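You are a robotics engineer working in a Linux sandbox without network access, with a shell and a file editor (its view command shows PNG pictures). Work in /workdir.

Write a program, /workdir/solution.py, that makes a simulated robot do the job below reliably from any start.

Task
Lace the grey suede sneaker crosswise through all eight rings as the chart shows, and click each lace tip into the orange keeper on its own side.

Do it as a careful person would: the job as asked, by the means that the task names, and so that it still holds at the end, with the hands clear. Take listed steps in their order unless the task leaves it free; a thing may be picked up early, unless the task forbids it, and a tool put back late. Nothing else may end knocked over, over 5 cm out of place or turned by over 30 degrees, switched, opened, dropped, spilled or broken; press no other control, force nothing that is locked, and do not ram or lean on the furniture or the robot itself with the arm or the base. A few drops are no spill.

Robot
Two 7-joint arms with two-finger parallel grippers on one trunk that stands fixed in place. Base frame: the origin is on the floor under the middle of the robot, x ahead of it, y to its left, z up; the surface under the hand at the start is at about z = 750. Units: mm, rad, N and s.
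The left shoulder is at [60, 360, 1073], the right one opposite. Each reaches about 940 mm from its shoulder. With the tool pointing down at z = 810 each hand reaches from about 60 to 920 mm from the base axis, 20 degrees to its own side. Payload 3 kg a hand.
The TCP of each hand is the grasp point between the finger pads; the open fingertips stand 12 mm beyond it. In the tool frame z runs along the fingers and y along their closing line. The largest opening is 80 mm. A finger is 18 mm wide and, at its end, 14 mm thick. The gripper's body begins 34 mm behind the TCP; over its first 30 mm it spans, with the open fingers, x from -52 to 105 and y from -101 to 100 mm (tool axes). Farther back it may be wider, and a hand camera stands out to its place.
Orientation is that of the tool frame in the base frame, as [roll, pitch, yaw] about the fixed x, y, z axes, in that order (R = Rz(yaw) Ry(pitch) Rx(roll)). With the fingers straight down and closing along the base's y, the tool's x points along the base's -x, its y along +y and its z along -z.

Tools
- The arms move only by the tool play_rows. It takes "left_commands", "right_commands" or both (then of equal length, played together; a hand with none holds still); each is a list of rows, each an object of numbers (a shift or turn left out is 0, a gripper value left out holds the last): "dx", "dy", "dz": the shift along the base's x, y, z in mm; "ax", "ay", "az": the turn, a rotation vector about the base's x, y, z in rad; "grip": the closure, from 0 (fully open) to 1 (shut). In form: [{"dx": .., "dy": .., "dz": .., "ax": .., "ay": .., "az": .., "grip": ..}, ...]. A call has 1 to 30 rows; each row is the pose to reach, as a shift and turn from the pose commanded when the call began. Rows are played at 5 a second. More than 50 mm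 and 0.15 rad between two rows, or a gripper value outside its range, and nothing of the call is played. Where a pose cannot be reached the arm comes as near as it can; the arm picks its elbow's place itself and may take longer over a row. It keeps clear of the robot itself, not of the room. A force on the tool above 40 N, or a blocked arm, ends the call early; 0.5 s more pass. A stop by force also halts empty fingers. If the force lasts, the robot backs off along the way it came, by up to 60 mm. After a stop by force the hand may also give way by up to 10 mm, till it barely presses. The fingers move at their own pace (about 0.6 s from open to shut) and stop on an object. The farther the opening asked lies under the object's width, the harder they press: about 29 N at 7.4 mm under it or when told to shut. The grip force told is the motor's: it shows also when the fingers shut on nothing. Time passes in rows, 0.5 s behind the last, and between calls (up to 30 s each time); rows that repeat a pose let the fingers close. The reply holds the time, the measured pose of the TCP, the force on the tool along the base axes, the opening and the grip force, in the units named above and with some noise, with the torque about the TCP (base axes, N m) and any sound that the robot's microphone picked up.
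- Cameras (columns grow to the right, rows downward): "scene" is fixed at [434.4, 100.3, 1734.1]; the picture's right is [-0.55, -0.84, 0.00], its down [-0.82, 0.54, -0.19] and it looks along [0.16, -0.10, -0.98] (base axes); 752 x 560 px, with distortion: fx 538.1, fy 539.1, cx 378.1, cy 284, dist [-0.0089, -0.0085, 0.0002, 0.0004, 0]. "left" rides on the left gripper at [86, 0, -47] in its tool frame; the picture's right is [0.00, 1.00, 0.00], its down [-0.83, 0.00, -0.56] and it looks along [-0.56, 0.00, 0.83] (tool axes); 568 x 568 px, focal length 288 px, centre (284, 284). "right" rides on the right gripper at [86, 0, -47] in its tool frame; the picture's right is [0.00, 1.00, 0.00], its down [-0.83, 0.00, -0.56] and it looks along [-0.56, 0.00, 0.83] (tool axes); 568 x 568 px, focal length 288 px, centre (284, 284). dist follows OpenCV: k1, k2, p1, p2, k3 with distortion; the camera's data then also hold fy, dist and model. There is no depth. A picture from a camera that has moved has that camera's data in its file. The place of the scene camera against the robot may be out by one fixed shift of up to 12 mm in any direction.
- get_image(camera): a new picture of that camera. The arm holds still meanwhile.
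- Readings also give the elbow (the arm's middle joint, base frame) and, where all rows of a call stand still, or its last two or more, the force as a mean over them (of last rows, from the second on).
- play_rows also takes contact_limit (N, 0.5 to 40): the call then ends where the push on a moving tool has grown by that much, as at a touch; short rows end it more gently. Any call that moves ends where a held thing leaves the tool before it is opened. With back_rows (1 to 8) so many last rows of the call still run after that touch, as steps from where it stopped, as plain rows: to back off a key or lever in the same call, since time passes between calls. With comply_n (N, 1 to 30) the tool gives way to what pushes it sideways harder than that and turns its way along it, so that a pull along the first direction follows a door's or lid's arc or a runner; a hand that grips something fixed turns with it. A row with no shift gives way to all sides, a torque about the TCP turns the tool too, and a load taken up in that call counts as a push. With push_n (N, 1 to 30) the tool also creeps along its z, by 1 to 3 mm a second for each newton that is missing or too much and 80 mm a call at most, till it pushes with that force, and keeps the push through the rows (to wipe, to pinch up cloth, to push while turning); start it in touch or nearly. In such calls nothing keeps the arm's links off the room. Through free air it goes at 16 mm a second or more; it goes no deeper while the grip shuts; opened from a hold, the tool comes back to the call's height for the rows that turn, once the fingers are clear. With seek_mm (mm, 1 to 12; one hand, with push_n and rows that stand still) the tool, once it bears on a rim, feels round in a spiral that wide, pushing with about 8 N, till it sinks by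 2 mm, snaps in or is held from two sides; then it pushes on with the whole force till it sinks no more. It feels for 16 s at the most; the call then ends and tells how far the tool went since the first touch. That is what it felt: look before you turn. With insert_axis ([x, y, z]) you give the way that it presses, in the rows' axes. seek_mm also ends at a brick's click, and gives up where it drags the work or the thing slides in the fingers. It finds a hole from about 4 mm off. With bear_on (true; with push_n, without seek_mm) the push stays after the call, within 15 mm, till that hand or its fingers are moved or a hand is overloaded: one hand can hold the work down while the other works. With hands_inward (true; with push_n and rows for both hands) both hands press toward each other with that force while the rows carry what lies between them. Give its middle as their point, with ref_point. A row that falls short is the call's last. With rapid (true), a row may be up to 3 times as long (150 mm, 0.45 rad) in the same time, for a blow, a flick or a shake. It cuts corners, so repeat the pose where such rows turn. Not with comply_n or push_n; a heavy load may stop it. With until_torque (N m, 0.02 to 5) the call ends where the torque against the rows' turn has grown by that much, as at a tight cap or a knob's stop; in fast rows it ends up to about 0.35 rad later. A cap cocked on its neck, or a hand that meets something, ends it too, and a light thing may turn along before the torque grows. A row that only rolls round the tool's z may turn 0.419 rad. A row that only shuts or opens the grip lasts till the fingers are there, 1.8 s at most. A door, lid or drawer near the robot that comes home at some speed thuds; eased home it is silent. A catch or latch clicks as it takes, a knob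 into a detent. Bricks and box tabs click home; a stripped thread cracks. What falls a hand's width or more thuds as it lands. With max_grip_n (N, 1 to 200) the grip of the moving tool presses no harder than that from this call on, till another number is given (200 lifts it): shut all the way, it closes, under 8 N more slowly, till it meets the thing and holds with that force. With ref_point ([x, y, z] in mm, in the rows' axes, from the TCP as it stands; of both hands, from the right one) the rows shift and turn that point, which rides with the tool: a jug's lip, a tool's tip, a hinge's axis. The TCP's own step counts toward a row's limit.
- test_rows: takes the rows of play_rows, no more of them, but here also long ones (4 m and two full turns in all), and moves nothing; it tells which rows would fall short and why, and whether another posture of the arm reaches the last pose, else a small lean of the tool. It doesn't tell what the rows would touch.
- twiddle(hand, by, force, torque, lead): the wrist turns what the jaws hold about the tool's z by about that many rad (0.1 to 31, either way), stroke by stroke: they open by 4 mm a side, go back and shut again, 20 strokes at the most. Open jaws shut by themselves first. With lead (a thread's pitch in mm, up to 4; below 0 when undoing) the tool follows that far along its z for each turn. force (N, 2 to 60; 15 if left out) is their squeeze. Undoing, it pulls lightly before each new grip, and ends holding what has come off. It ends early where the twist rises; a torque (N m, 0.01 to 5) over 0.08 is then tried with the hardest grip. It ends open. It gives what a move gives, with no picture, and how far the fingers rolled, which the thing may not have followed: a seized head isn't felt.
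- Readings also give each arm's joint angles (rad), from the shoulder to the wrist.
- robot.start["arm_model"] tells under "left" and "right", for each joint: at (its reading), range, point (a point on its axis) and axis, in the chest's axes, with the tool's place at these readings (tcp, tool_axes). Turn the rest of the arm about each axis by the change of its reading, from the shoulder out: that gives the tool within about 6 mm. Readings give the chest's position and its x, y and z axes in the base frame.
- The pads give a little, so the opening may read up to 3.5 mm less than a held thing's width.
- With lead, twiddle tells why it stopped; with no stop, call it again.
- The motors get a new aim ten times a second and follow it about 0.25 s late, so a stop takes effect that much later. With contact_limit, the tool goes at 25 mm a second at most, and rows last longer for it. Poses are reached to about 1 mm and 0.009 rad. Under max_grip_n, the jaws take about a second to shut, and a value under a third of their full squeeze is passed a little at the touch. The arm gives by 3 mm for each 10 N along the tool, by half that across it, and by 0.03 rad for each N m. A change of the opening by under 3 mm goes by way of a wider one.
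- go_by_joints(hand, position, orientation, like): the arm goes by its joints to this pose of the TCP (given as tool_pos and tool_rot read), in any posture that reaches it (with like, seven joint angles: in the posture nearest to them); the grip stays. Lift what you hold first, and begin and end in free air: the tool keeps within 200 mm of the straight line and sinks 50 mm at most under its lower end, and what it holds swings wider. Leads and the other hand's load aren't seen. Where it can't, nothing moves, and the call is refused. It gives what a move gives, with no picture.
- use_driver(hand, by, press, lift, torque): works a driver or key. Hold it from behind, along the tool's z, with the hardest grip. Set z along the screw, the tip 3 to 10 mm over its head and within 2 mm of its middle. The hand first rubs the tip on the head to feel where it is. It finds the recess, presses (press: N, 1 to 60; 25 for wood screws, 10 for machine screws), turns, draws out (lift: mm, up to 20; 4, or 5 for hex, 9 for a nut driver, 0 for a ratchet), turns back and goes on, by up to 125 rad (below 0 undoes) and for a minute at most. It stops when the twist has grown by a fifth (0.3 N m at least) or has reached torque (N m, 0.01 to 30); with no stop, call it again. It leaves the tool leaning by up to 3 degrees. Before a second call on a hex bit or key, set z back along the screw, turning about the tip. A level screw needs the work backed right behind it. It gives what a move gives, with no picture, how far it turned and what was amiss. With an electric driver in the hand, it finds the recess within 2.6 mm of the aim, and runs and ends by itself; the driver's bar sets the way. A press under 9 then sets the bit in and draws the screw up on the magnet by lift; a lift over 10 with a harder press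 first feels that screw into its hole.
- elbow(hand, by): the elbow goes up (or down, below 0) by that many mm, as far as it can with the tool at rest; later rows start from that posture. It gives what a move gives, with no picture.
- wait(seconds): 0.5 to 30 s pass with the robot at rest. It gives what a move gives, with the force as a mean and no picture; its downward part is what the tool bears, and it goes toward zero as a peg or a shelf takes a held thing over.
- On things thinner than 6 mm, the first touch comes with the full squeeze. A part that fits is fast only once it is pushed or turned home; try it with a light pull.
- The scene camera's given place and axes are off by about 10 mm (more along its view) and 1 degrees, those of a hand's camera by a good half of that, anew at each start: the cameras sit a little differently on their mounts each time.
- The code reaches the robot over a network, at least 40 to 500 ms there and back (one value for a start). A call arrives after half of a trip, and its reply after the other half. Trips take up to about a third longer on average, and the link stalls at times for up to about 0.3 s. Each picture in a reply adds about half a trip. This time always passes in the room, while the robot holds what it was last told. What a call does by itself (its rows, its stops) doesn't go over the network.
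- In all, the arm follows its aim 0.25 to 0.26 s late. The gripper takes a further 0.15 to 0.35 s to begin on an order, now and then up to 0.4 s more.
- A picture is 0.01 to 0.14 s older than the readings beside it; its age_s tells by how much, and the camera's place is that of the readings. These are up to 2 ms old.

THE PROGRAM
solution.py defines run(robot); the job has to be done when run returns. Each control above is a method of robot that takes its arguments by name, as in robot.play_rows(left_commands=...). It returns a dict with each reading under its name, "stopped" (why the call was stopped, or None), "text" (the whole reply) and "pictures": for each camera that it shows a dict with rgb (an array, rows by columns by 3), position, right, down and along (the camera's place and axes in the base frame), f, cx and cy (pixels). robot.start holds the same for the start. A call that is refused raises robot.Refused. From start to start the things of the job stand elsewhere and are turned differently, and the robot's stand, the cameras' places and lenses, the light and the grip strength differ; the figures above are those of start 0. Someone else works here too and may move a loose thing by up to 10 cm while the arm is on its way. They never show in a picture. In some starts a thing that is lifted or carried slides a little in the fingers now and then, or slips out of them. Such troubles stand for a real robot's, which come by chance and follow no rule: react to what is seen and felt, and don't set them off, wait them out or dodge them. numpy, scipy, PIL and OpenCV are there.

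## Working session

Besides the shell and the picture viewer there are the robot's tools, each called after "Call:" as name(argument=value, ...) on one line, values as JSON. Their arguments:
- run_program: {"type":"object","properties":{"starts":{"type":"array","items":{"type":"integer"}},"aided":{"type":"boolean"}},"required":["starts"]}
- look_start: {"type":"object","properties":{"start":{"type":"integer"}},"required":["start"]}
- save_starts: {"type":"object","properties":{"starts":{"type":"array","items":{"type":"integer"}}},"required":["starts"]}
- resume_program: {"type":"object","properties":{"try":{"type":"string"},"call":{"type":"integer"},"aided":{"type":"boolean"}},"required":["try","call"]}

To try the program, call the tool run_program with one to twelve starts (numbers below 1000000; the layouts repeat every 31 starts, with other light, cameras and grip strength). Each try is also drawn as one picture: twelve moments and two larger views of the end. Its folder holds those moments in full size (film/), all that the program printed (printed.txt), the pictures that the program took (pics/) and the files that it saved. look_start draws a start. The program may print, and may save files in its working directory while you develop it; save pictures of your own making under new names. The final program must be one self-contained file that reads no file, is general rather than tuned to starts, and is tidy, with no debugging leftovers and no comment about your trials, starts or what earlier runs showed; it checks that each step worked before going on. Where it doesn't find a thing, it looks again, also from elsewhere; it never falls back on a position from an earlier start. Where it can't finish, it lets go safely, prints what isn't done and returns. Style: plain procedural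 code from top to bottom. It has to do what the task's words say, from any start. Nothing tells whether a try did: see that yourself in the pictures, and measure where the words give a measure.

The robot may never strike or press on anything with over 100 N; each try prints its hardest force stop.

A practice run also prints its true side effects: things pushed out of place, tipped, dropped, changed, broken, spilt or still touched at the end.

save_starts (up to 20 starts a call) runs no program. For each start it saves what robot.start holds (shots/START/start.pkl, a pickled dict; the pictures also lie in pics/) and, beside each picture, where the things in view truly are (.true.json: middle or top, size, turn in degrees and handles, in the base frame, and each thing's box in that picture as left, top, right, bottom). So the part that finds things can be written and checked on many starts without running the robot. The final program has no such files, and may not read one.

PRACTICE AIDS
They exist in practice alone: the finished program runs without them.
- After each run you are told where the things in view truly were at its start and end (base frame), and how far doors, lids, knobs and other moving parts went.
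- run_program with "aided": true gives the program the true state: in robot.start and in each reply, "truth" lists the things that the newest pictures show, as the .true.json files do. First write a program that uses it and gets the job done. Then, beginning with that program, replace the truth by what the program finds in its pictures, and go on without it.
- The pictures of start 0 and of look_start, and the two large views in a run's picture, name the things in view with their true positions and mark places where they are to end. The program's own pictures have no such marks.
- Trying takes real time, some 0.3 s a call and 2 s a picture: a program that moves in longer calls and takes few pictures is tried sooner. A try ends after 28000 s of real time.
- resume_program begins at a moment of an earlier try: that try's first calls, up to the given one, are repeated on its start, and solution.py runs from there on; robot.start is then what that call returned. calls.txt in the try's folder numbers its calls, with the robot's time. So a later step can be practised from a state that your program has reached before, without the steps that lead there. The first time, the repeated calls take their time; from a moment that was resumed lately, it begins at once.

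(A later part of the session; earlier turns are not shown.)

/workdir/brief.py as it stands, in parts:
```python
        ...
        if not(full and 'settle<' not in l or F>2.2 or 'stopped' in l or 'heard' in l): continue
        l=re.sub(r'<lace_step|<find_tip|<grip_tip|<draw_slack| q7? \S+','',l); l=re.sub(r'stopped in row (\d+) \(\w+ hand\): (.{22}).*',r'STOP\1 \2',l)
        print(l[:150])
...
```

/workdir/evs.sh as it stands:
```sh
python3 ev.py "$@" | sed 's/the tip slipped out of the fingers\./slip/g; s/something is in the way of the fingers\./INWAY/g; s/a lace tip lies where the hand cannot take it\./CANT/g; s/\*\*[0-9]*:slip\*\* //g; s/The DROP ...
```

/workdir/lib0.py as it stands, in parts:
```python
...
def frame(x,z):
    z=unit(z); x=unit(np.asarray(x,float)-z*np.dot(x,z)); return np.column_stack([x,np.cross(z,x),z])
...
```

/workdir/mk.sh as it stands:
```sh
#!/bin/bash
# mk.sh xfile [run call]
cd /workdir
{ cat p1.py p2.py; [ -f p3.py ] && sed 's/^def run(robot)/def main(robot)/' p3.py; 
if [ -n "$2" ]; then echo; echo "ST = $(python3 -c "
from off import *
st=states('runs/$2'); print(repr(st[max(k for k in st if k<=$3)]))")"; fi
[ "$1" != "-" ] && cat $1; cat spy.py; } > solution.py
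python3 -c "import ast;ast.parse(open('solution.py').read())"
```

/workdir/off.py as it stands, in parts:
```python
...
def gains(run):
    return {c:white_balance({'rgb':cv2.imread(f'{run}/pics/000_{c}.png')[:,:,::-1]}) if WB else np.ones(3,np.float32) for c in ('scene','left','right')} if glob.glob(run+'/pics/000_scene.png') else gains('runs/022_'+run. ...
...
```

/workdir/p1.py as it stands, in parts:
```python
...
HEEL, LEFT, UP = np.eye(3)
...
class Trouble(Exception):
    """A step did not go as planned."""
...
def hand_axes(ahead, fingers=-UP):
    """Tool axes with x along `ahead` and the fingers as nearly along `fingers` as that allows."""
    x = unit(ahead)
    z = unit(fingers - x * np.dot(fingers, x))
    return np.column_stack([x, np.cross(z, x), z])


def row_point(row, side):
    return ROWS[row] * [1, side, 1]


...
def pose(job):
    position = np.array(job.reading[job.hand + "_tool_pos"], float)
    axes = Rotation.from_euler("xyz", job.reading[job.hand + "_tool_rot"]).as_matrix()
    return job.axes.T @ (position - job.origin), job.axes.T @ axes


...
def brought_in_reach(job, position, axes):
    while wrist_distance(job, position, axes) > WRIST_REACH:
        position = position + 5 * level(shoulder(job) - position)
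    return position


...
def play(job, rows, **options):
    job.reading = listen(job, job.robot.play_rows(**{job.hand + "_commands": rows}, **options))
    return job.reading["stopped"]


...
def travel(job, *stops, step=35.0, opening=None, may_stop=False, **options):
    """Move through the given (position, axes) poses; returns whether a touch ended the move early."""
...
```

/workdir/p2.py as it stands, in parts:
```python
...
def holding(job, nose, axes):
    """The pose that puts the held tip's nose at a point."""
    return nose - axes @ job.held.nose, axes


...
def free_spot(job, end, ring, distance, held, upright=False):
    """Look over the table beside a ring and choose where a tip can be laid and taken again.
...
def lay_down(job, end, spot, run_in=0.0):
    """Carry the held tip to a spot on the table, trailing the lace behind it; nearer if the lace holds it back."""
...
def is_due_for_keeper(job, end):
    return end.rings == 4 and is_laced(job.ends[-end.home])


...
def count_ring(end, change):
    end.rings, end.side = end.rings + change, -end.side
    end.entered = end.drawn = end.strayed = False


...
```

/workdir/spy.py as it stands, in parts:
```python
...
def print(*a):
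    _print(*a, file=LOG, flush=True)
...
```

Call:
run_program(starts=[212,213,214,215,216,217,218,219,220,221,222,223], aided=true)

```text
start 212: the program ran to its end; ended at 1193 s after 592 calls; force stops 0; side effects: none; picture: runs/042_start212/film.png
truly, at the start (base frame, mm): white shoelace middle [769.0, 143.0, 757.0]; brass lace tip middle [685.0, 210.0, 753.0], turned -122.0 degrees; white shoelace middle [639.0, -65.0, 757.0]; brass lace tip middle [542.0, -19.0, 753.0], turned -122.0 degrees; grey suede sneaker middle [696.0, 44.0, 812.0], turned -122.0 degrees
truly, at the end (base frame, mm): white shoelace middle [715.0, 51.0, 833.0]; brass lace tip middle [739.0, 33.0, 883.0], turned 59.0 degrees; white shoelace middle [693.0, 23.0, 828.0]; brass lace tip middle [725.0, 11.0, 883.0], turned -114.0 degrees
truly, parts that move: brown card box lid flap turns from 90 (shut) to 0 (open) degrees: 0 at the start, 0 to 0 on the way, 0 at the end; brown card box right lid wing turns from 90 (shut) to 0 (open) degrees: 0 at the start, 0 to 0 on the way, 0 at the end; brown card box lid turns from 90 (shut) to 0 (open) degrees: 0 at the start, 0 to 0 on the way, 0 at the end; brown card box left lid wing turns from 90 (shut) to 0 (open) degrees: 0 at the start, 0 to 0 on the way, 0 at the end; brown card box right back ear turns from 90 (shut) to 0 (open) degrees: 0 at the start, 0 to 0 on the way, 0 at the end; brown card box back wall turns from 90 (shut) to 0 (open) degrees: -0 at the start, -0 to -0 on the way, -0 at the end; brown card box left back ear turns from 90 (shut) to 0 (open) degrees: 0 at the start, 0 to 0 on the way, 0 at the end; brown card box right side turns from 90 (shut) to 0 (open) degrees: 0 at the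 start, 0 to 0 on the way, 0 at the end
[(4, True), (4, True)]
calls 592 cpu 11

start 213: the program ran to its end; ended at 1160 s after 570 calls; force stops 0; side effects: none; picture: runs/042_start213/film.png
truly, at the start (base frame, mm): white shoelace middle [635.0, 74.0, 757.0]; brass lace tip middle [550.0, 138.0, 753.0], turned -120.0 degrees; white shoelace middle [511.0, -138.0, 757.0]; brass lace tip middle [413.0, -95.0, 753.0], turned -120.0 degrees; lacing chart middle [780.0, -228.0, 892.0], turned -132.0 degrees; grey suede sneaker middle [565.0, -27.0, 812.0], turned -120.0 degrees
truly, at the end (base frame, mm): white shoelace middle [571.0, -8.0, 829.0]; brass lace tip middle [608.0, -37.0, 883.0], turned 172.0 degrees; white shoelace middle [561.0, -47.0, 828.0]; brass lace tip middle [594.0, -59.0, 883.0], turned -122.0 degrees
truly, parts that move: brown card box lid flap turns from 90 (shut) to 0 (open) degrees: 0 at the start, 0 to 0 on the way, 0 at the end; brown card box right lid wing turns from 90 (shut) to 0 (open) degrees: 0 at the start, 0 to 0 on the way, 0 at the end; brown card box lid turns from 90 (shut) to 0 (open) degrees: 0 at the start, 0 to 0 on the way, 0 at the end; brown card box left lid wing turns from 90 (shut) to 0 (open) degrees: 0 at the start, 0 to 0 on the way, 0 at the end; brown card box back wall turns from 90 (shut) to 0 (open) degrees: -0 at the start, -0 to -0 on the way, -0 at the end; brown card box right back ear turns from 90 (shut) to 0 (open) degrees: 0 at the start, 0 to 0 on the way, 0 at the end; brown card box left back ear turns from 90 (shut) to 0 (open) degrees: 0 at the start, 0 to 0 on the way, 0 at the end; brown card box right side turns from 90 (shut) to 0 (open) degrees: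 0 at the start, 0 to 0 on the way, 0 at the end
[(4, True), (4, True)]
calls 570 cpu 11

start 214: the program ran to its end; ended at 1107 s after 537 calls; force stops 0; side effects: none; picture: runs/042_start214/film.png
truly, at the start (base frame, mm): white shoelace middle [755.0, -44.0, 757.0]; brass lace tip middle [706.0, 52.0, 753.0], turned -146.0 degrees; white shoelace middle [551.0, -179.0, 757.0]; brass lace tip middle [482.0, -98.0, 753.0], turned -146.0 degrees; grey suede sneaker middle [648.0, -104.0, 812.0], turned -146.0 degrees; lacing chart middle [824.0, -334.0, 892.0], turned -136.0 degrees
truly, at the end (base frame, mm): white shoelace middle [674.0, -106.0, 827.0]; brass lace tip middle [684.0, -138.0, 883.0], turned -84.0 degrees; white shoelace middle [640.0, -126.0, 829.0]; brass lace tip middle [662.0, -152.0, 883.0], turned -114.0 degrees
truly, parts that move: brown card box lid flap turns from 90 (shut) to 0 (open) degrees: 0 at the start, 0 to 0 on the way, 0 at the end; brown card box lid turns from 90 (shut) to 0 (open) degrees: 0 at the start, 0 to 0 on the way, 0 at the end; brown card box right lid wing turns from 90 (shut) to 0 (open) degrees: 0 at the start, 0 to 0 on the way, 0 at the end; brown card box left lid wing turns from 90 (shut) to 0 (open) degrees: 0 at the start, 0 to 0 on the way, 0 at the end; brown card box back wall turns from 90 (shut) to 0 (open) degrees: -0 at the start, -0 to -0 on the way, -0 at the end; brown card box left back ear turns from 90 (shut) to 0 (open) degrees: 0 at the start, 0 to 0 on the way, 0 at the end; brown card box right back ear turns from 90 (shut) to 0 (open) degrees: 0 at the start, 0 to 0 on the way, 0 at the end; brown card box right side turns from 90 (shut) to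 0 (open) degrees: 0 at the start, 0 to 0 on the way, 0 at the end
[(4, True), (4, True)]
calls 537 cpu 10

start 215: the program ran to its end; ended at 1220 s after 637 calls; force stops 0; side effects: none; picture: runs/042_start215/film.png
truly, at the start (base frame, mm): white shoelace middle [729.0, 79.0, 757.0]; brass lace tip middle [642.0, 140.0, 753.0], turned -119.0 degrees; white shoelace middle [612.0, -137.0, 757.0]; brass lace tip middle [513.0, -97.0, 753.0], turned -119.0 degrees; grey suede sneaker middle [662.0, -25.0, 812.0], turned -119.0 degrees; lacing chart middle [891.0, -209.0, 892.0], turned -125.0 degrees; brown card box lid flap middle [919.0, 289.0, 751.0], turned to 0.0 degrees (shut 90.0, open 0.0)
truly, at the end (base frame, mm): white shoelace middle [690.0, -22.0, 833.0]; brass lace tip middle [714.0, -39.0, 883.0], turned -178.0 degrees; white shoelace middle [668.0, -51.0, 830.0]; brass lace tip middle [702.0, -61.0, 883.0], turned -120.0 degrees
truly, parts that move: brown card box lid flap turns from 90 (shut) to 0 (open) degrees: 0 at the start, 0 to 0 on the way, 0 at the end; brown card box right lid wing turns from 90 (shut) to 0 (open) degrees: 0 at the start, 0 to 0 on the way, 0 at the end; brown card box lid turns from 90 (shut) to 0 (open) degrees: 0 at the start, 0 to 0 on the way, 0 at the end; brown card box left lid wing turns from 90 (shut) to 0 (open) degrees: 0 at the start, 0 to 0 on the way, 0 at the end; brown card box left back ear turns from 90 (shut) to 0 (open) degrees: 0 at the start, 0 to 0 on the way, 0 at the end; brown card box right back ear turns from 90 (shut) to 0 (open) degrees: 0 at the start, 0 to 0 on the way, 0 at the end; brown card box back wall turns from 90 (shut) to 0 (open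) degrees: -0 at the start, -0 to -0 on the way, -0 at the end; brown card box right side turns from 90 (shut) to 0 (open) degrees: 0 at the start, 0 to 0 on the way, 0 at the end
[(4, True), (4, True)]
calls 637 cpu 12

start 216: the program ran to its end; ended at 1206 s after 560 calls; force stops 0; side effects: none; picture: runs/042_start216/film.png
truly, at the start (base frame, mm): white shoelace middle [785.0, 148.0, 757.0]; brass lace tip middle [721.0, 234.0, 753.0], turned -137.0 degrees; white shoelace middle [605.0, -19.0, 757.0]; brass lace tip middle [523.0, 50.0, 753.0], turned -137.0 degrees; grey suede sneaker middle [688.0, 71.0, 812.0], turned -137.0 degrees
truly, at the end (base frame, mm): white shoelace middle [710.0, 75.0, 829.0]; brass lace tip middle [729.0, 47.0, 883.0], turned 179.0 degrees; white shoelace middle [673.0, 62.0, 836.0]; brass lace tip middle [710.0, 29.0, 883.0], turned -115.0 degrees
truly, parts that move: brown card box lid flap turns from 90 (shut) to 0 (open) degrees: 0 at the start, 0 to 0 on the way, 0 at the end; brown card box right lid wing turns from 90 (shut) to 0 (open) degrees: 0 at the start, 0 to 0 on the way, 0 at the end; brown card box lid turns from 90 (shut) to 0 (open) degrees: 0 at the start, 0 to 0 on the way, 0 at the end; brown card box left lid wing turns from 90 (shut) to 0 (open) degrees: 0 at the start, 0 to 0 on the way, 0 at the end; brown card box right back ear turns from 90 (shut) to 0 (open) degrees: 0 at the start, 0 to 0 on the way, 0 at the end; brown card box back wall turns from 90 (shut) to 0 (open) degrees: -0 at the start, -0 to -0 on the way, -0 at the end; brown card box left back ear turns from 90 (shut) to 0 (open) degrees: 0 at the start, 0 to 0 on the way, 0 at the end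; brown card box right side turns from 90 (shut) to 0 (open) degrees: 0 at the start, 0 to 0 on the way, 0 at the end
[(4, True), (4, True)]
calls 560 cpu 10

start 217: the program ran to its end; ended at 1080 s after 577 calls; force stops 1, the hardest at 40 N; side effects: none; picture: runs/042_start217/film.png
truly, at the start (base frame, mm): white shoelace middle [752.0, 16.0, 757.0]; brass lace tip middle [714.0, 116.0, 753.0], turned -153.0 degrees; white shoelace middle [534.0, -96.0, 757.0]; brass lace tip middle [474.0, -7.0, 753.0], turned -153.0 degrees; grey suede sneaker middle [639.0, -31.0, 812.0], turned -153.0 degrees; brown card box lid flap middle [884.0, 254.0, 751.0], turned to 0.0 degrees (shut 90.0, open 0.0); lacing chart middle [812.0, -266.0, 892.0], turned -125.0 degrees
truly, at the end (base frame, mm): white shoelace middle [664.0, -34.0, 828.0]; brass lace tip middle [674.0, -65.0, 883.0], turned -15.0 degrees; white shoelace middle [630.0, -51.0, 829.0]; brass lace tip middle [651.0, -78.0, 883.0], turned -124.0 degrees
truly, parts that move: brown card box lid flap turns from 90 (shut) to 0 (open) degrees: 0 at the start, 0 to 0 on the way, 0 at the end; brown card box lid turns from 90 (shut) to 0 (open) degrees: 0 at the start, 0 to 0 on the way, 0 at the end; brown card box right lid wing turns from 90 (shut) to 0 (open) degrees: 0 at the start, 0 to 0 on the way, 0 at the end; brown card box left lid wing turns from 90 (shut) to 0 (open) degrees: 0 at the start, 0 to 0 on the way, 0 at the end; brown card box back wall turns from 90 (shut) to 0 (open) degrees: -0 at the start, -0 to -0 on the way, -0 at the end; brown card box left back ear turns from 90 (shut) to 0 (open) degrees: 0 at the start, 0 to 0 on the way, 0 at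 the end; brown card box right back ear turns from 90 (shut) to 0 (open) degrees: 0 at the start, 0 to 0 on the way, 0 at the end; brown card box right side turns from 90 (shut) to 0 (open) degrees: 0 at the start, 0 to 0 on the way, 0 at the end
[(4, True), (4, True)]
calls 577 cpu 10

start 218: the program ran to its end; ended at 1121 s after 580 calls; force stops 0; side effects: none; picture: runs/042_start218/film.png
truly, at the start (base frame, mm): white shoelace middle [743.0, -25.0, 757.0]; brass lace tip middle [696.0, 71.0, 753.0], turned -148.0 degrees; white shoelace middle [535.0, -157.0, 757.0]; brass lace tip middle [468.0, -73.0, 753.0], turned -148.0 degrees; grey suede sneaker middle [634.0, -83.0, 812.0], turned -148.0 degrees; lacing chart middle [851.0, -327.0, 892.0], turned -141.0 degrees
truly, at the end (base frame, mm): white shoelace middle [649.0, -72.0, 830.0]; brass lace tip middle [667.0, -110.0, 883.0], turned 92.0 degrees; white shoelace middle [623.0, -98.0, 830.0]; brass lace tip middle [645.0, -124.0, 883.0], turned -69.0 degrees
truly, parts that move: brown card box lid flap turns from 90 (shut) to 0 (open) degrees: 0 at the start, 0 to 0 on the way, 0 at the end; brown card box lid turns from 90 (shut) to 0 (open) degrees: 0 at the start, 0 to 0 on the way, 0 at the end; brown card box left lid wing turns from 90 (shut) to 0 (open) degrees: 0 at the start, 0 to 0 on the way, 0 at the end; brown card box back wall turns from 90 (shut) to 0 (open) degrees: -0 at the start, -0 to -0 on the way, -0 at the end; brown card box left back ear turns from 90 (shut) to 0 (open) degrees: 0 at the start, 0 to 0 on the way, 0 at the end; brown card box right lid wing turns from 90 (shut) to 0 (open) degrees: 0 at the start, 0 to 0 on the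 way, 0 at the end; brown card box right back ear turns from 90 (shut) to 0 (open) degrees: 0 at the start, 0 to 0 on the way, 0 at the end; brown card box right side turns from 90 (shut) to 0 (open) degrees: 0 at the start, 0 to 0 on the way, 0 at the end
[(4, True), (4, True)]
calls 580 cpu 11

start 219: the program ran to its end; ended at 1126 s after 584 calls; force stops 0; side effects: none; picture: runs/042_start219/film.png
truly, at the start (base frame, mm): white shoelace middle [621.0, -41.0, 757.0]; brass lace tip middle [537.0, 26.0, 753.0], turned -122.0 degrees; white shoelace middle [490.0, -249.0, 757.0]; brass lace tip middle [393.0, -203.0, 753.0], turned -122.0 degrees; lacing chart middle [738.0, -333.0, 892.0], turned -141.0 degrees; grey suede sneaker middle [547.0, -140.0, 812.0], turned -122.0 degrees
truly, at the end (base frame, mm): white shoelace middle [566.0, -131.0, 829.0]; brass lace tip middle [592.0, -153.0, 883.0], turned 165.0 degrees; white shoelace middle [547.0, -163.0, 828.0]; brass lace tip middle [578.0, -175.0, 883.0], turned -150.0 degrees
truly, parts that move: brown card box lid flap turns from 90 (shut) to 0 (open) degrees: 0 at the start, 0 to 0 on the way, 0 at the end; brown card box right lid wing turns from 90 (shut) to 0 (open) degrees: 0 at the start, 0 to 0 on the way, 0 at the end; brown card box lid turns from 90 (shut) to 0 (open) degrees: 0 at the start, 0 to 0 on the way, 0 at the end; brown card box left lid wing turns from 90 (shut) to 0 (open) degrees: 0 at the start, 0 to 0 on the way, 0 at the end; brown card box right back ear turns from 90 (shut) to 0 (open) degrees: 0 at the start, 0 to 0 on the way, 0 at the end; brown card box back wall turns from 90 (shut) to 0 (open) degrees: -0 at the start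, -0 to -0 on the way, -0 at the end; brown card box left back ear turns from 90 (shut) to 0 (open) degrees: 0 at the start, 0 to 0 on the way, 0 at the end; brown card box right side turns from 90 (shut) to 0 (open) degrees: 0 at the start, 0 to 0 on the way, 0 at the end
[(4, True), (4, True)]
calls 584 cpu 11

start 220: the program ran to its end; ended at 1205 s after 571 calls; force stops 0; side effects: none; picture: runs/042_start220/film.png
truly, at the start (base frame, mm): white shoelace middle [754.0, 68.0, 757.0]; brass lace tip middle [674.0, 139.0, 753.0], turned -125.0 degrees; white shoelace middle [614.0, -134.0, 757.0]; brass lace tip middle [519.0, -83.0, 753.0], turned -125.0 degrees; grey suede sneaker middle [676.0, -27.0, 812.0], turned -125.0 degrees; lacing chart middle [937.0, -199.0, 892.0], turned -136.0 degrees
truly, at the end (base frame, mm): white shoelace middle [687.0, -11.0, 831.0]; brass lace tip middle [720.0, -42.0, 883.0], turned -65.0 degrees; white shoelace middle [676.0, -50.0, 829.0]; brass lace tip middle [706.0, -64.0, 883.0], turned -122.0 degrees
truly, parts that move: brown card box lid flap turns from 90 (shut) to 0 (open) degrees: 0 at the start, 0 to 0 on the way, 0 at the end; brown card box lid turns from 90 (shut) to 0 (open) degrees: 0 at the start, 0 to 0 on the way, 0 at the end; brown card box left lid wing turns from 90 (shut) to 0 (open) degrees: 0 at the start, 0 to 0 on the way, 0 at the end; brown card box right lid wing turns from 90 (shut) to 0 (open) degrees: 0 at the start, 0 to 0 on the way, 0 at the end; brown card box back wall turns from 90 (shut) to 0 (open) degrees: -0 at the start, -0 to -0 on the way, -0 at the end; brown card box right back ear turns from 90 (shut) to 0 (open) degrees: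 0 at the start, 0 to 0 on the way, 0 at the end; brown card box left back ear turns from 90 (shut) to 0 (open) degrees: 0 at the start, 0 to 0 on the way, 0 at the end; brown card box right side turns from 90 (shut) to 0 (open) degrees: 0 at the start, 0 to 0 on the way, 0 at the end
[(4, True), (4, True)]
calls 571 cpu 10

start 221: the program ran to its end; ended at 1252 s after 582 calls; force stops 0; side effects: none; picture: runs/042_start221/film.png
truly, at the start (base frame, mm): white shoelace middle [719.0, -60.0, 757.0]; brass lace tip middle [686.0, 42.0, 753.0], turned -156.0 degrees; white shoelace middle [494.0, -160.0, 757.0]; brass lace tip middle [440.0, -68.0, 753.0], turned -156.0 degrees; grey suede sneaker middle [603.0, -101.0, 812.0], turned -156.0 degrees
truly, at the end (base frame, mm): white shoelace middle [627.0, -107.0, 828.0]; brass lace tip middle [635.0, -140.0, 883.0], turned 157.0 degrees; white shoelace middle [591.0, -121.0, 830.0]; brass lace tip middle [611.0, -150.0, 883.0], turned -160.0 degrees
truly, parts that move: brown card box lid flap turns from 90 (shut) to 0 (open) degrees: 0 at the start, 0 to 0 on the way, 0 at the end; brown card box lid turns from 90 (shut) to 0 (open) degrees: 0 at the start, 0 to 0 on the way, 0 at the end; brown card box left lid wing turns from 90 (shut) to 0 (open) degrees: 0 at the start, 0 to 0 on the way, 0 at the end; brown card box right lid wing turns from 90 (shut) to 0 (open) degrees: 0 at the start, 0 to 0 on the way, 0 at the end; brown card box back wall turns from 90 (shut) to 0 (open) degrees: -0 at the start, -0 to -0 on the way, -0 at the end; brown card box left back ear turns from 90 (shut) to 0 (open) degrees: 0 at the start, 0 to 0 on the way, 0 at the end; brown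 card box right back ear turns from 90 (shut) to 0 (open) degrees: 0 at the start, 0 to 0 on the way, 0 at the end; brown card box left side turns from 90 (shut) to 0 (open) degrees: 0 at the start, 0 to 0 on the way, 0 at the end
[(4, True), (4, True)]
calls 582 cpu 12

start 222: the program ran to its end; ended at 1188 s after 578 calls; force stops 1, the hardest at 40 N; side effects: none; picture: runs/042_start222/film.png
truly, at the start (base frame, mm): white shoelace middle [766.0, 9.0, 757.0]; brass lace tip middle [699.0, 93.0, 753.0], turned -135.0 degrees; white shoelace middle [591.0, -164.0, 757.0]; brass lace tip middle [508.0, -97.0, 753.0], turned -135.0 degrees; grey suede sneaker middle [672.0, -71.0, 812.0], turned -135.0 degrees; lacing chart middle [910.0, -336.0, 892.0], turned -123.0 degrees
truly, at the end (base frame, mm): white shoelace middle [690.0, -63.0, 830.0]; brass lace tip middle [711.0, -92.0, 883.0], turned 74.0 degrees; white shoelace middle [665.0, -91.0, 829.0]; brass lace tip middle [693.0, -110.0, 883.0], turned -96.0 degrees
truly, parts that move: brown card box lid flap turns from 90 (shut) to 0 (open) degrees: 0 at the start, 0 to 0 on the way, 0 at the end; brown card box lid turns from 90 (shut) to 0 (open) degrees: 0 at the start, 0 to 0 on the way, 0 at the end; brown card box left lid wing turns from 90 (shut) to 0 (open) degrees: 0 at the start, 0 to 0 on the way, 0 at the end; brown card box right lid wing turns from 90 (shut) to 0 (open) degrees: 0 at the start, 0 to 0 on the way, 0 at the end; brown card box back wall turns from 90 (shut) to 0 (open) degrees: -0 at the start, -0 to -0 on the way, -0 at the end; brown card box left back ear turns from 90 (shut) to 0 (open) degrees: 0 at the start, 0 to 0 on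 the way, 0 at the end; brown card box right back ear turns from 90 (shut) to 0 (open) degrees: 0 at the start, 0 to 0 on the way, 0 at the end; brown card box right side turns from 90 (shut) to 0 (open) degrees: 0 at the start, 0 to 0 on the way, 0 at the end
[(4, True), (4, True)]
calls 578 cpu 10

start 223: the program ran to its end; ended at 1118 s after 541 calls; force stops 1, the hardest at 40 N; side effects: none; picture: runs/042_start223/film.png
truly, at the start (base frame, mm): white shoelace middle [707.0, 143.0, 757.0]; brass lace tip middle [618.0, 203.0, 753.0], turned -118.0 degrees; white shoelace middle [593.0, -74.0, 757.0]; brass lace tip middle [493.0, -36.0, 753.0], turned -118.0 degrees; grey suede sneaker middle [642.0, 39.0, 812.0], turned -118.0 degrees
truly, at the end (base frame, mm): white shoelace middle [669.0, 45.0, 832.0]; brass lace tip middle [689.0, 28.0, 883.0], turned -58.0 degrees; white shoelace middle [646.0, 15.0, 829.0]; brass lace tip middle [677.0, 5.0, 883.0], turned -118.0 degrees
truly, parts that move: brown card box lid flap turns from 90 (shut) to 0 (open) degrees: 0 at the start, 0 to 0 on the way, 0 at the end; brown card box right lid wing turns from 90 (shut) to 0 (open) degrees: 0 at the start, 0 to 0 on the way, 0 at the end; brown card box lid turns from 90 (shut) to 0 (open) degrees: 0 at the start, 0 to 0 on the way, 0 at the end; brown card box left lid wing turns from 90 (shut) to 0 (open) degrees: 0 at the start, 0 to 0 on the way, 0 at the end; brown card box right back ear turns from 90 (shut) to 0 (open) degrees: 0 at the start, 0 to 0 on the way, 0 at the end; brown card box back wall turns from 90 (shut) to 0 (open) degrees: -0 at the start, -0 to -0 on the way, -0 at the end; brown card box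 left back ear turns from 90 (shut) to 0 (open) degrees: 0 at the start, 0 to 0 on the way, 0 at the end; brown card box right side turns from 90 (shut) to 0 (open) degrees: 0 at the start, 0 to 0 on the way, 0 at the end
[(4, True), (4, True)]
calls 541 cpu 10
```

```bash
cd /workdir; cp old/final_034.py solution.py; bash evs.sh $(ls runs | grep ^042) | cut -c1-1500; python3 /tmp/j.py 042
```

```text
== 042_start212
26:A0(-158,135) A0r 80:A1(-100,-213) A1r 135:A2(-76,157) A2r 188:A3(-14,-165) A3r 243:A4(-25,169) 268:B0(-157,-135) B0r 316:B1(-101,159) B1r 371:B2(-76,-160) B2r 431:B3(-102,148) B3r 492:B4(-62,-211) 512:press_!(-4,-23,155) 519:press_!(-3,-21,154) 523:snap 534:A4(-115,351) SHIFT 565:A4(-130,298) 586:press_!(-6,22,143) 586:snap
== 042_start213
26:A0(-158,135) A0r 76:A1(-230,-102) A1r 116:pull_t!(-69,71,100) 130:A2(-79,165) A2r 185:A3(-16,-163) A3r 240:A4(-25,158) 267:B0(-157,-135) B0r 315:B1(-102,164) B1r 370:B2(-78,-157) B2r 424:B3(-118,143) B3r 485:B4(-45,-222) 502:press_!(-6,-24,148) 502:snap 513:A4(-87,358) SHIFT 539:A4(-150,344) 564:snap
== 042_start214
26:A0(-157,135) A0r 75:A1(-100,-212) A1r 129:A2(-75,161) A2r 185:A3(-13,-164) A3r 238:A4(-78,151) 264:B0(-157,-135) shoe3.5 B0r 314:B1(-169,144) B1r 367:B2(-79,-157) B2r 421:B3(-163,127) B3r 482:B4(-70,-246) 505:snap 516:A4(-229,294) 531:snap
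== 042_start215
26:A0(-157,135) A0r 75:A1(-102,-212) 98:push_n!(-84,4,103) 99:push_n!(-84,4,103) 100:push_n!(-84,4,103) A1r 144:A2(-77,158) A2r 198:A3(-14,-164) 226:push_n!(-31,15,118) A3r 246:pull_t!(-22,45,114) 248:pull_t!(-22,46,113) 262:A4(-19,154) 292:B0(-157,-135) shoe4.8 B0r 345:B1(-101,163,7) SHIFT 368:B1(-142,220) 391:push_n!(-82,-10,104) B1r 432:B2(-71,-159) B2r 492:B3(-5,166) B3r 552:B4(-44,-234) len-11 shoe4.5 576:press_!(-6,-22,149) 580:press_!(-4,-22,152) 587:press_!(-7,-25,152) 596:snap 607:A4(-173,326) 631:snap
== 042_start216
26:A0(-158,135) A0r 77:A1(-103,-211) A1r 136:A2(-78,164) A2r 191:A3(-9,-156) A3r 236:pull_t!(-19,57,113) 238:pull_t!(-19,58,112) 252:A4(-22,160) 278:B0(-157,-135) shoe3.2 B0r 325:B1(-101,159) B1r 379:B2(-77,-159) B2r 417:lower_!(-51,43,101) 433:B3(-34,170) B3r 497:B4(-67,-221) len-11 525:snap 537:A4(-212,307) 554:snap
== 042_start217
26:A0(-157,135) A0r 76:A1(-103,-213) A1r 132:A2(-77,161) A2r 184:A3(-22,-153) A3r 263:A4(-65,172) 288:B0(-158,-135) 293:lower_!40N(-125,-134,13) 303:put_th!(-117,-4,100) 314:push_n!(-110,6,99) B0r 346:B1(-104,190) shoe2.7 B1r 401:B2(-79,-148) B2r 456:B3(-52,163) B3r 500:lower_!(-22,-44,107) 520:B4(-44,-214) shoe3.4 546:snap 553:A4(-246,226) 571:snap
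== 042_start218
26:A0(-158,135) A0r 73:A1(-104,-209) A1r 115:pull_t!(-68,75,98) 129:A2(-78,162) A2r 195:A3(15,-198) SHIFT 219:A3(-97,-238) A3r 264:pull_t!(-24,46,112) 278:A4(-56,162) 304:B0(-157,-136) B0r 354:B1(-157,151) B1r 411:B2(-80,-162) B2r 466:B3(-52,173) 490:push_n!(-34,-8,120) 491:push_n!(-34,-8,120) B3r 527:B4(-68,-220) 548:snap 555:A4(-201,267) 574:snap
== 042_start219
26:A0(-157,135) A0r 78:A1(-209,-106) A1r 130:A2(-77,161) A2r 182:A3(-23,-159) A3r 236:A4(-25,164) 261:B0(-158,-135) *268:MISSED* 282:B0(-165,-154) B0r 331:B1(-97,156) B1r 385:B2(-87,-156) B2r 441:B3(-107,159) B3r 484:lower_!(-22,-43,109) 488:pull_t!(-23,-44,116) 505:B4(-140,-172) shoe2.9 525:snap 536:A4(-140,346) *548:the fingers ride up on the tip.* 562:A4(-137,342) 578:snap
== 042_start220
26:A0(-158,135) A0r 76:A1(-101,-213) A1r 135:A2(-80,160) A2r 195:A3(-22,-166) A3r 258:A4(-23,176) 284:B0(-157,-135) B0r 331:B1(-109,160) B1r 390:B2(-78,-162) B2r 446:B3(-5,165) B3r 507:B4(-50,-201) shoe3.5 527:snap 534:A4(-116,313) 554:press_!(-5,22,152) 557:press_!(-4,20,152) 565:snap
== 042_start221
26:A0(-157,135) A0r 83:A1(-103,-214,6) SHIFT 106:A1(-157,-224) 126:push_n!(-82,15,102) A1r 158:A2(-78,163) A2r 214:A3(-6,-159) A3r 268:A4(-51,159) 295:B0(-157,-135) shoe4.1 B0r 345:B1(-129,156) B1r 400:B2(-82,-154) B2r 459:B3(-132,140) B3r 518:B4(-44,-220) len-12 shoe2.7 540:press_!(-2,-24,154) 544:press_!(-2,-23,145) 544:snap 555:A4(-230,294) 576:snap
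== 042_start222
26:A0(-157,135) A0r 80:A1(-96,-211) 100:push_n!(-83,5,103) 101:push_n!(-83,8,102) 102:push_n!(-83,9,102) A1r 144:A2(-79,161) 151:close_!40N(-84,128,12) A2r 202:A3(-6,-162) 227:push_n!(-34,9,118) A3r 261:A4(-55,161) 287:B0(-158,-135) B0r 336:B1(-137,146) B1r 390:B2(-80,-159) B2r 453:B3(-159,140) B3r 515:B4(-67,-222) 534:snap 545:A4(-158,335) 572:snap
== 042_start223
26:A0(-157,135) A0r 78:A1(-102,-212) A1r 128:A2(-77,162) 135:close_!40N(-77,130,12) A2r 181:A3(-12,-164) A3r 236:A4(-23,162) 260:B0(-157,-135) shoe3.5 B0r 313:B1(-102,160) B1r 365:B2(-72,-156) B2r 422:B3(-94,162) B3r 482:B4(-66,-228) 506:snap 517:A4(-45,254) 535:snap
042:213 115 A2 -73.4 46.9 84.4 | 21. 95. -21. | d71 -> 2 465
042:215 245 A4 -16.8 42.5 99.6 | 24. 95. -22. | d45 d46 -> 4 321
042:216 235 A4 -16.6 45.7 98.9 | 30. 93. -21. | d57 d58 -> 4 323
042:218 114 A2 -72.1 43.9 90.4 | 26. 96. 14. | d75 -> 2 466
042:218 263 A4 -21.5 44.4 99.9 | 23. 96. -16. | d46 -> 4 324
042:219 487 B4 -16.5 -43.7 98.8 | 36. -88. -30. | d44 -> 4 324
{'A1': [12, 0], 'A2': [12, 2], 'A3': [12, 0], 'A4': [12, 3], 'B1': [12, 0], 'B2': [12, 0], 'B3': [12, 0], 'B4': [12, 1]}
```

```bash
cd /workdir; for f in $(grep -l "at 40 N" runs/03[1-6]*/log.txt runs/04[12]*/log.txt); do echo == $f; grep -B4 -A1 "at 40 N" $f | grep -v "settled\|PIC" | sed 's/<grip_tip//g; s/  */ /g; s/ q .*stopped/ STOP/; s/ q .*//' | cut -c1-100; done | head -120
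```

```text
== runs/032_start75/log.txt
354 t672 set_opening<pinch p [-63.2 142.5 13.7] az 102 F [-0.5 0.4 -0.4] w 11.0 g 0.1
355 t673 lower_fingers<pinch p [-63.7 141.7 12.4] az 102 F [-1. -1.3 1.9] w 10.9 g 0.1
356 t674 lower_fingers<pinch p [-63.7 141.8 12.5] az 102 F [ 0.1 -0.2 2.3] w 10.9 g 0.0
357 t675 lower_fingers<pinch p [-63.8 141.8 12.4] az 102 F [ 0.1 -1.2 2.3] w 10.9 g 0.1
358 t676 pinch p [-64.1 141.7 12.4] az 102 F [-0.1 0.4 0.7] w 7.9 g 0.0 STOP in row 1 (right hand): 
359 t678 pinch p [-64. 141.6 12.4] az 102 F [0.5 0.1 0.1] w 4.3 g 24.6
== runs/033_start101/log.txt
80 t124 settle<settle<pinch p [-103.4 -177.3 26.1] az -91 F [ 0.1 -1.4 -0.1] w 22.4 g 0.0
81 t126 lower_fingers<pinch p [-101.6 -179. 13.7] az -91 F [ 0.3 -0.2 1. ] w 22.4 g 0.1
82 t127 set_opening<pinch p [-101.9 -178.4 14. ] az -91 F [0.9 0. 1. ] w 11.4 g 0.1
83 t128 lower_fingers<pinch p [-102.9 -177.9 12.5] az -91 F [ 0.1 -0.1 0.2] w 11.4 g 0.1 STOP in row
84 t130 close_on<pinch p [-102.8 -178. 12.5] az -91 F [-0.6 0. 0.8] w 4.7 g 8.1
== runs/033_start112/log.txt
138 t242 set_opening<pinch p [-74.7 126.8 13.6] az 93 F [-0.5 0.9 0.5] w 11.5 g 0.0
139 t243 lower_fingers<pinch p [-75.6 127.9 12.5] az 93 F [ 0.2 -0.7 0.7] w 11.5 g 0.1
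140 t244 lower_fingers<pinch p [-75.5 127.9 12.3] az 93 F [ 0.2 -0.4 2.1] w 11.4 g 0.1
141 t245 lower_fingers<pinch p [-75.9 127.7 12.3] az 93 F [2.4 1.5 2.8] w 11.3 g 0.0
142 t246 close_on<pinch p [-76.3 127.5 12.5] az 93 F [-1.2 -0.7 0.9] w 9.0 g 0.0 STOP in row 1 (left
143 t248 close_on<pinch p [-76.1 127.5 12.5] az 93 F [0.4 0.3 0.4] w 3.8 g 41.0
== runs/035_start156/log.txt
671 t1367 lower_fingers<pinch p [ -70.5 -131.2 12.3] az -93 F [-0.3 -0.4 0.5] w 21.6 g 0.0
672 t1368 lower_fingers<pinch p [ -71.5 -132.4 13.7] az -93 F [ 0.4 -0.3 0.2] w 21.6 g 0.1
673 t1369 set_opening<pinch p [ -71.6 -132.3 13.6] az -93 F [-0.9 0.4 -0.2] w 10.4 g 0.0
674 t1371 lower_fingers<pinch p [ -70.6 -132.7 12.1] az -93 F [-0.9 0.3 0.8] w 10.4 g 0.0 STOP in ro
675 t1373 close_softly<pinch p [ -70.4 -132.9 12.1] az -93 F [ 0. -0.1 0.5] w 5.0 g 10.2
== runs/035_start162/log.txt
284 t559 lower_fingers<pinch p [-125.4 -134.9 12.7] az -156 F [ 0.2 -1. 0. ] w 30.1 g 0.1
285 t560 lower_fingers<pinch p [-124.2 -135.4 14.4] az -156 F [ 0.5 -0.3 -0.2] w 30.1 g 0.1
286 t561 lower_fingers<pinch p [-125.5 -135. 14.4] az -156 F [ 0.4 -0.2 -0.1] w 30.1 g 0.0
287 t564 set_opening<pinch p [-125.5 -135. 14.4] az -156 F [ 0.2 0. -0.4] w 11.3 g 0.0
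288 t565 lower_fingers<pinch p [-125.5 -135.4 12.3] az -156 F [-0.8 -1.4 3.3] w 11.3 g 0.1 STOP in r
289 t566 lower_fingers<pinch p [-125.3 -135.2 13.4] az -156 F [-0.2 0.5 -0.3] w 11.3 g 0.0
--
397 t775 settle<settle<pinch p [ -78.6 -125. 26.4] az -92 F [0.2 0.5 0.6] w 21.5 g 0.1
398 t777 lower_fingers<pinch p [ -78.2 -127. 14. ] az -92 F [-0.4 0.2 -0.5] w 21.5 g 0.1
399 t778 set_opening<pinch p [ -78.2 -126.9 13.6] az -92 F [-0.2 -0.3 -0.2] w 10.5 g 0.0
400 t780 lower_fingers<pinch p [ -78.2 -126.9 12.4] az -92 F [ 0.1 -0.2 0.1] w 10.5 g 0.1 STOP in ro
401 t782 close_softly<pinch p [ -78.2 -126.9 12.4] az -92 F [-0.6 -0.6 -0.6] w 4.7 g 9.9
--
579 t1175 lower_fingers<pinch p [-120.9 255.5 15.2] az -80 F [-0.3 0.2 -0.6] w 22.4 g 0.1
580 t1176 set_opening<pinch p [-120.9 255.5 15.2] az -80 F [-0.2 0.4 -0.1] w 11.5 g 0.0
581 t1178 lower_fingers<pinch p [-122.3 255.1 13.9] az -81 F [-0.2 -0.7 0.4] w 11.5 g 0.3 STOP in ro
582 t1180 close_softly<pinch p [-122.1 255.5 15.6] az -81 F [ 0.7 -0.1 2.4] w 4.3 g 9.5
583 t1181 set_opening<pinch p [-122.4 255.2 13.9] az -81 F [-0.2 1.2 1.3] w 11.4 g 0.0 STOP in row 1
584 t1182 lower_fingers<pinch p [-122.2 255.1 13.9] az -81 F [-1.2 -0.4 2. ] w 15.1 g 0.1
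== runs/036_start161/log.txt
852 t1600 set_opening<pinch p [ -51.3 -199. 13.8] az -105 F [-0. 0.4 -0.4] w 10.2 g 0.0
853 t1601 lower_fingers<pinch p [ -51.8 -199.8 12.5] az -105 F [-0.1 0.6 -0.5] w 10.2 g 0.0
854 t1602 lower_fingers<pinch p [ -51.7 -199.7 12.3] az -105 F [-0.3 0.3 2.4] w 10.3 g 0.4
855 t1603 lower_fingers<pinch p [ -51.6 -199.7 12.3] az -105 F [-0. 0.5 3.1] w 10.3 g 0.5
856 t1604 close_softly<pinch p [ -52.3 -199.4 12.3] az -105 F [ 1.3 -0.5 1.1] w 4.4 g 9.2 STOP in ro
857 t1605 squeeze<pinch p [ -52.5 -199.4 12.4] az -105 F [ 0.3 -0.1 -0.4] w 4.5 g 8.8
== runs/041_start211/log.txt
401 t834 lower_fingers<pinch p [ -64.3 -127.1 13.7] az -103 F [-0.1 -0.6 0.2] w 21.5 g 0.0
402 t836 set_opening<pinch p [ -65. -127.1 13.8] az -104 F [-0.3 0.1 -0.1] w 10.9 g 0.0
403 t837 lower_fingers<pinch p [ -63.8 -128.4 12.3] az -104 F [ 1.4 -1.5 1.9] w 10.9 g 0.0
404 t838 lower_fingers<pinch p [ -63.7 -127.5 12.3] az -103 F [-0.3 -1.2 1.4] w 10.9 g 0.0 STOP in r
405 t840 close_softly<pinch p [ -63.7 -127.4 12.4] az -103 F [-0.1 0.8 -0.4] w 4.6 g 7.3
--
457 t950 set_opening<pinch p [-58.9 127.8 13.7] az 71 F [-0.3 -0.4 -0.6] w 10.9 g 0.0
458 t952 lower_fingers<pinch p [-58. 126.1 12.4] az 71 F [0.6 0.4 0.7] w 10.8 g 0.1
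459 t953 lower_fingers<pinch p [-58.2 125.5 12.4] az 72 F [-0.6 0.5 2.9] w 10.9 g 0.0
460 t954 lower_fingers<pinch p [-58.2 125.5 12.4] az 71 F [ 0.4 -0.5 2.9] w 10.9 g 0.1
461 t955 close_softly<pinch p [-58.4 125.3 12.4] az 71 F [ 0. -0.4 0.6] w 7.9 g 0.3 STOP in row 1 (r
462 t957 squeeze<pinch p [-58.3 125.5 12.4] az 71 F [-0.8 0.8 -0.4] w 4.1 g 21.3
== runs/042_start217/log.txt
290 t525 settle<settle<pinch p [-124.3 -134.7 27. ] az -156 F [-0.4 0.5 -1.1] w 30.0 g 0.1
291 t528 lower_fingers<pinch p [-124.1 -134.5 13.6] az -156 F [ 0. 0. -0.3] w 30.0 g 0.0
292 t529 set_opening<pinch p [-124. -134.8 13.7] az -155 F [-0.4 0.1 0.1] w 10.7 g 0.0
293 t530 lower_fingers<pinch p [-125. -133.7 12.6] az -156 F [-0.5 -0.8 -0.9] w 10.7 g 0.1 STOP in r
294 t532 close_softly<pinch p [-125. -133.7 12.7] az -156 F [ 1. -0.5 -0.6] w 4.7 g 8.7
== runs/042_start222/log.txt
147 t260 set_opening<pinch p [-82.5 128. 13.7] az 84 F [-0.5 -0.4 0.4] w 10.6 g 0.0
148 t261 lower_fingers<pinch p [-81.4 129.2 12.4] az 84 F [ 0.1 -0.2 1.8] w 10.5 g 0.1
149 t262 lower_fingers<pinch p [-82.5 129.1 12.3] az 84 F [0.2 1.8 3.4] w 10.7 g 0.3
150 t264 lower_fingers<pinch p [-82.7 128.9 12.3] az 84 F [1.9 2.5 1.6] w 11.2 g 0.3
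151 t265 close_softly<pinch p [-83.9 128.1 12.4] az 84 F [ 0.4 -0.8 0.4] w 8.8 g 0.1 STOP in row 1 (
152 t266 squeeze<pinch p [-83.5 128.6 12.3] az 84 F [-0.1 0.1 -0.1] w 4.0 g 28.5
== runs/042_start223/log.txt
131 t231 set_opening<pinch p [-76.9 129.6 13.8] az 91 F [-0. 0.7 0.4] w 10.5 g 0.0
132 t232 lower_fingers<pinch p [-76.7 129.5 12.3] az 90 F [ 0.4 -1. 1.3] w 10.5 g 0.0
133 t234 lower_fingers<pinch p [-76.6 129.6 12.3] az 90 F [-0.5 -1. 2.3] w 10.5 g 0.2
134 t235 lower_fingers<pinch p [-76.5 130. 12.3] az 91 F [-0.3 -1.4 2.2] w 10.5 g 0.2
135 t236 close_softly<pinch p [-76.8 130.1 12.3] az 91 F [-1.1 -0.5 1.9] w 7.2 g 0.0 STOP in row 1 (
136 t237 squeeze<pinch p [-76.9 130.1 12.3] az 91 F [ 0.3 0.6 -0.4] w 4.3 g 22.4
```

```bash
cd /workdir; cat p1.py p2.py p3.py > old/final_042.py; for i in 1 2 3; do cp p$i.py old/p${i}_042.py; done; cat > x_miss.py <<'EOF'

_put_through = put_through
FORCE = SimpleNamespace(rng=None, ring=None, missed=False, dropped=False)
def setup(job):
    if FORCE.rng is None:
        FORCE.rng = np.random.default_rng(int(job.gains['left'][0] * 1e6))
        FORCE.ring = [(1, 0), (1, 1), (1, 2), (1, 3), (-1, 0), (-1, 1), (-1, 2), (-1, 3)][int(FORCE.rng.integers(8))]
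        FORCE.who = -1 if FORCE.rng.random() < 0.65 else 1
def put_through(job, end):
    setup(job)
    if FORCE.missed or (end.home, end.rings) != FORCE.ring:
        return _put_through(job, end)
    FORCE.missed = True
    print('The MISSRING', FORCE.ring)
    side = -end.side; ring = row_point(end.rings + 1, side)
    across = hand_axes(side * LEFT)
    travel(job, (brought_in_reach(job, np.array([ring[0] - 20, -side * 150, 215.0]), across), across), step=20)
    travel(job, (ring + [-12, -side * 40, 50], across), (ring + [-12, side * 40, 40], across), step=10)
    count_ring(end, 1)
    lay_down(job, end, free_spot(job, end, ring, 105, job.held, is_due_for_keeper(job, end)))
_feel_for_hole = feel_for_hole
_survey_shoe = survey_shoe
def survey_shoe(job, place, axes):
    _survey_shoe(job, place, axes)
    f = inspect.stack()[1]
    if f.function == 'click_in' and not FORCE.dropped and f.frame.f_locals['end'].home == FORCE.who:
        FORCE.dropped = True
        L = f.frame.f_locals
        p, R = pose(job); q, S = holding(job, L['hole'] + 75 * UP - 30 * L['ahead'], L['axes'])
        t = FORCE.rng.random()
        travel(job, (p + t * (q - p), Rotation.from_rotvec(t * Rotation.from_matrix(S @ R.T).as_rotvec()).as_matrix() @ R), step=12)
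        play(job, [{'grip': 0.86}] * 3); play(job, [{'grip': 1.0}] * 3)
        print('The DROP', pose(job)[0].round(), 'click_in')
        raise Trouble("the tip slipped out of the fingers")
EOF
./mk.sh x_miss.py
```

```text
(no output)
```

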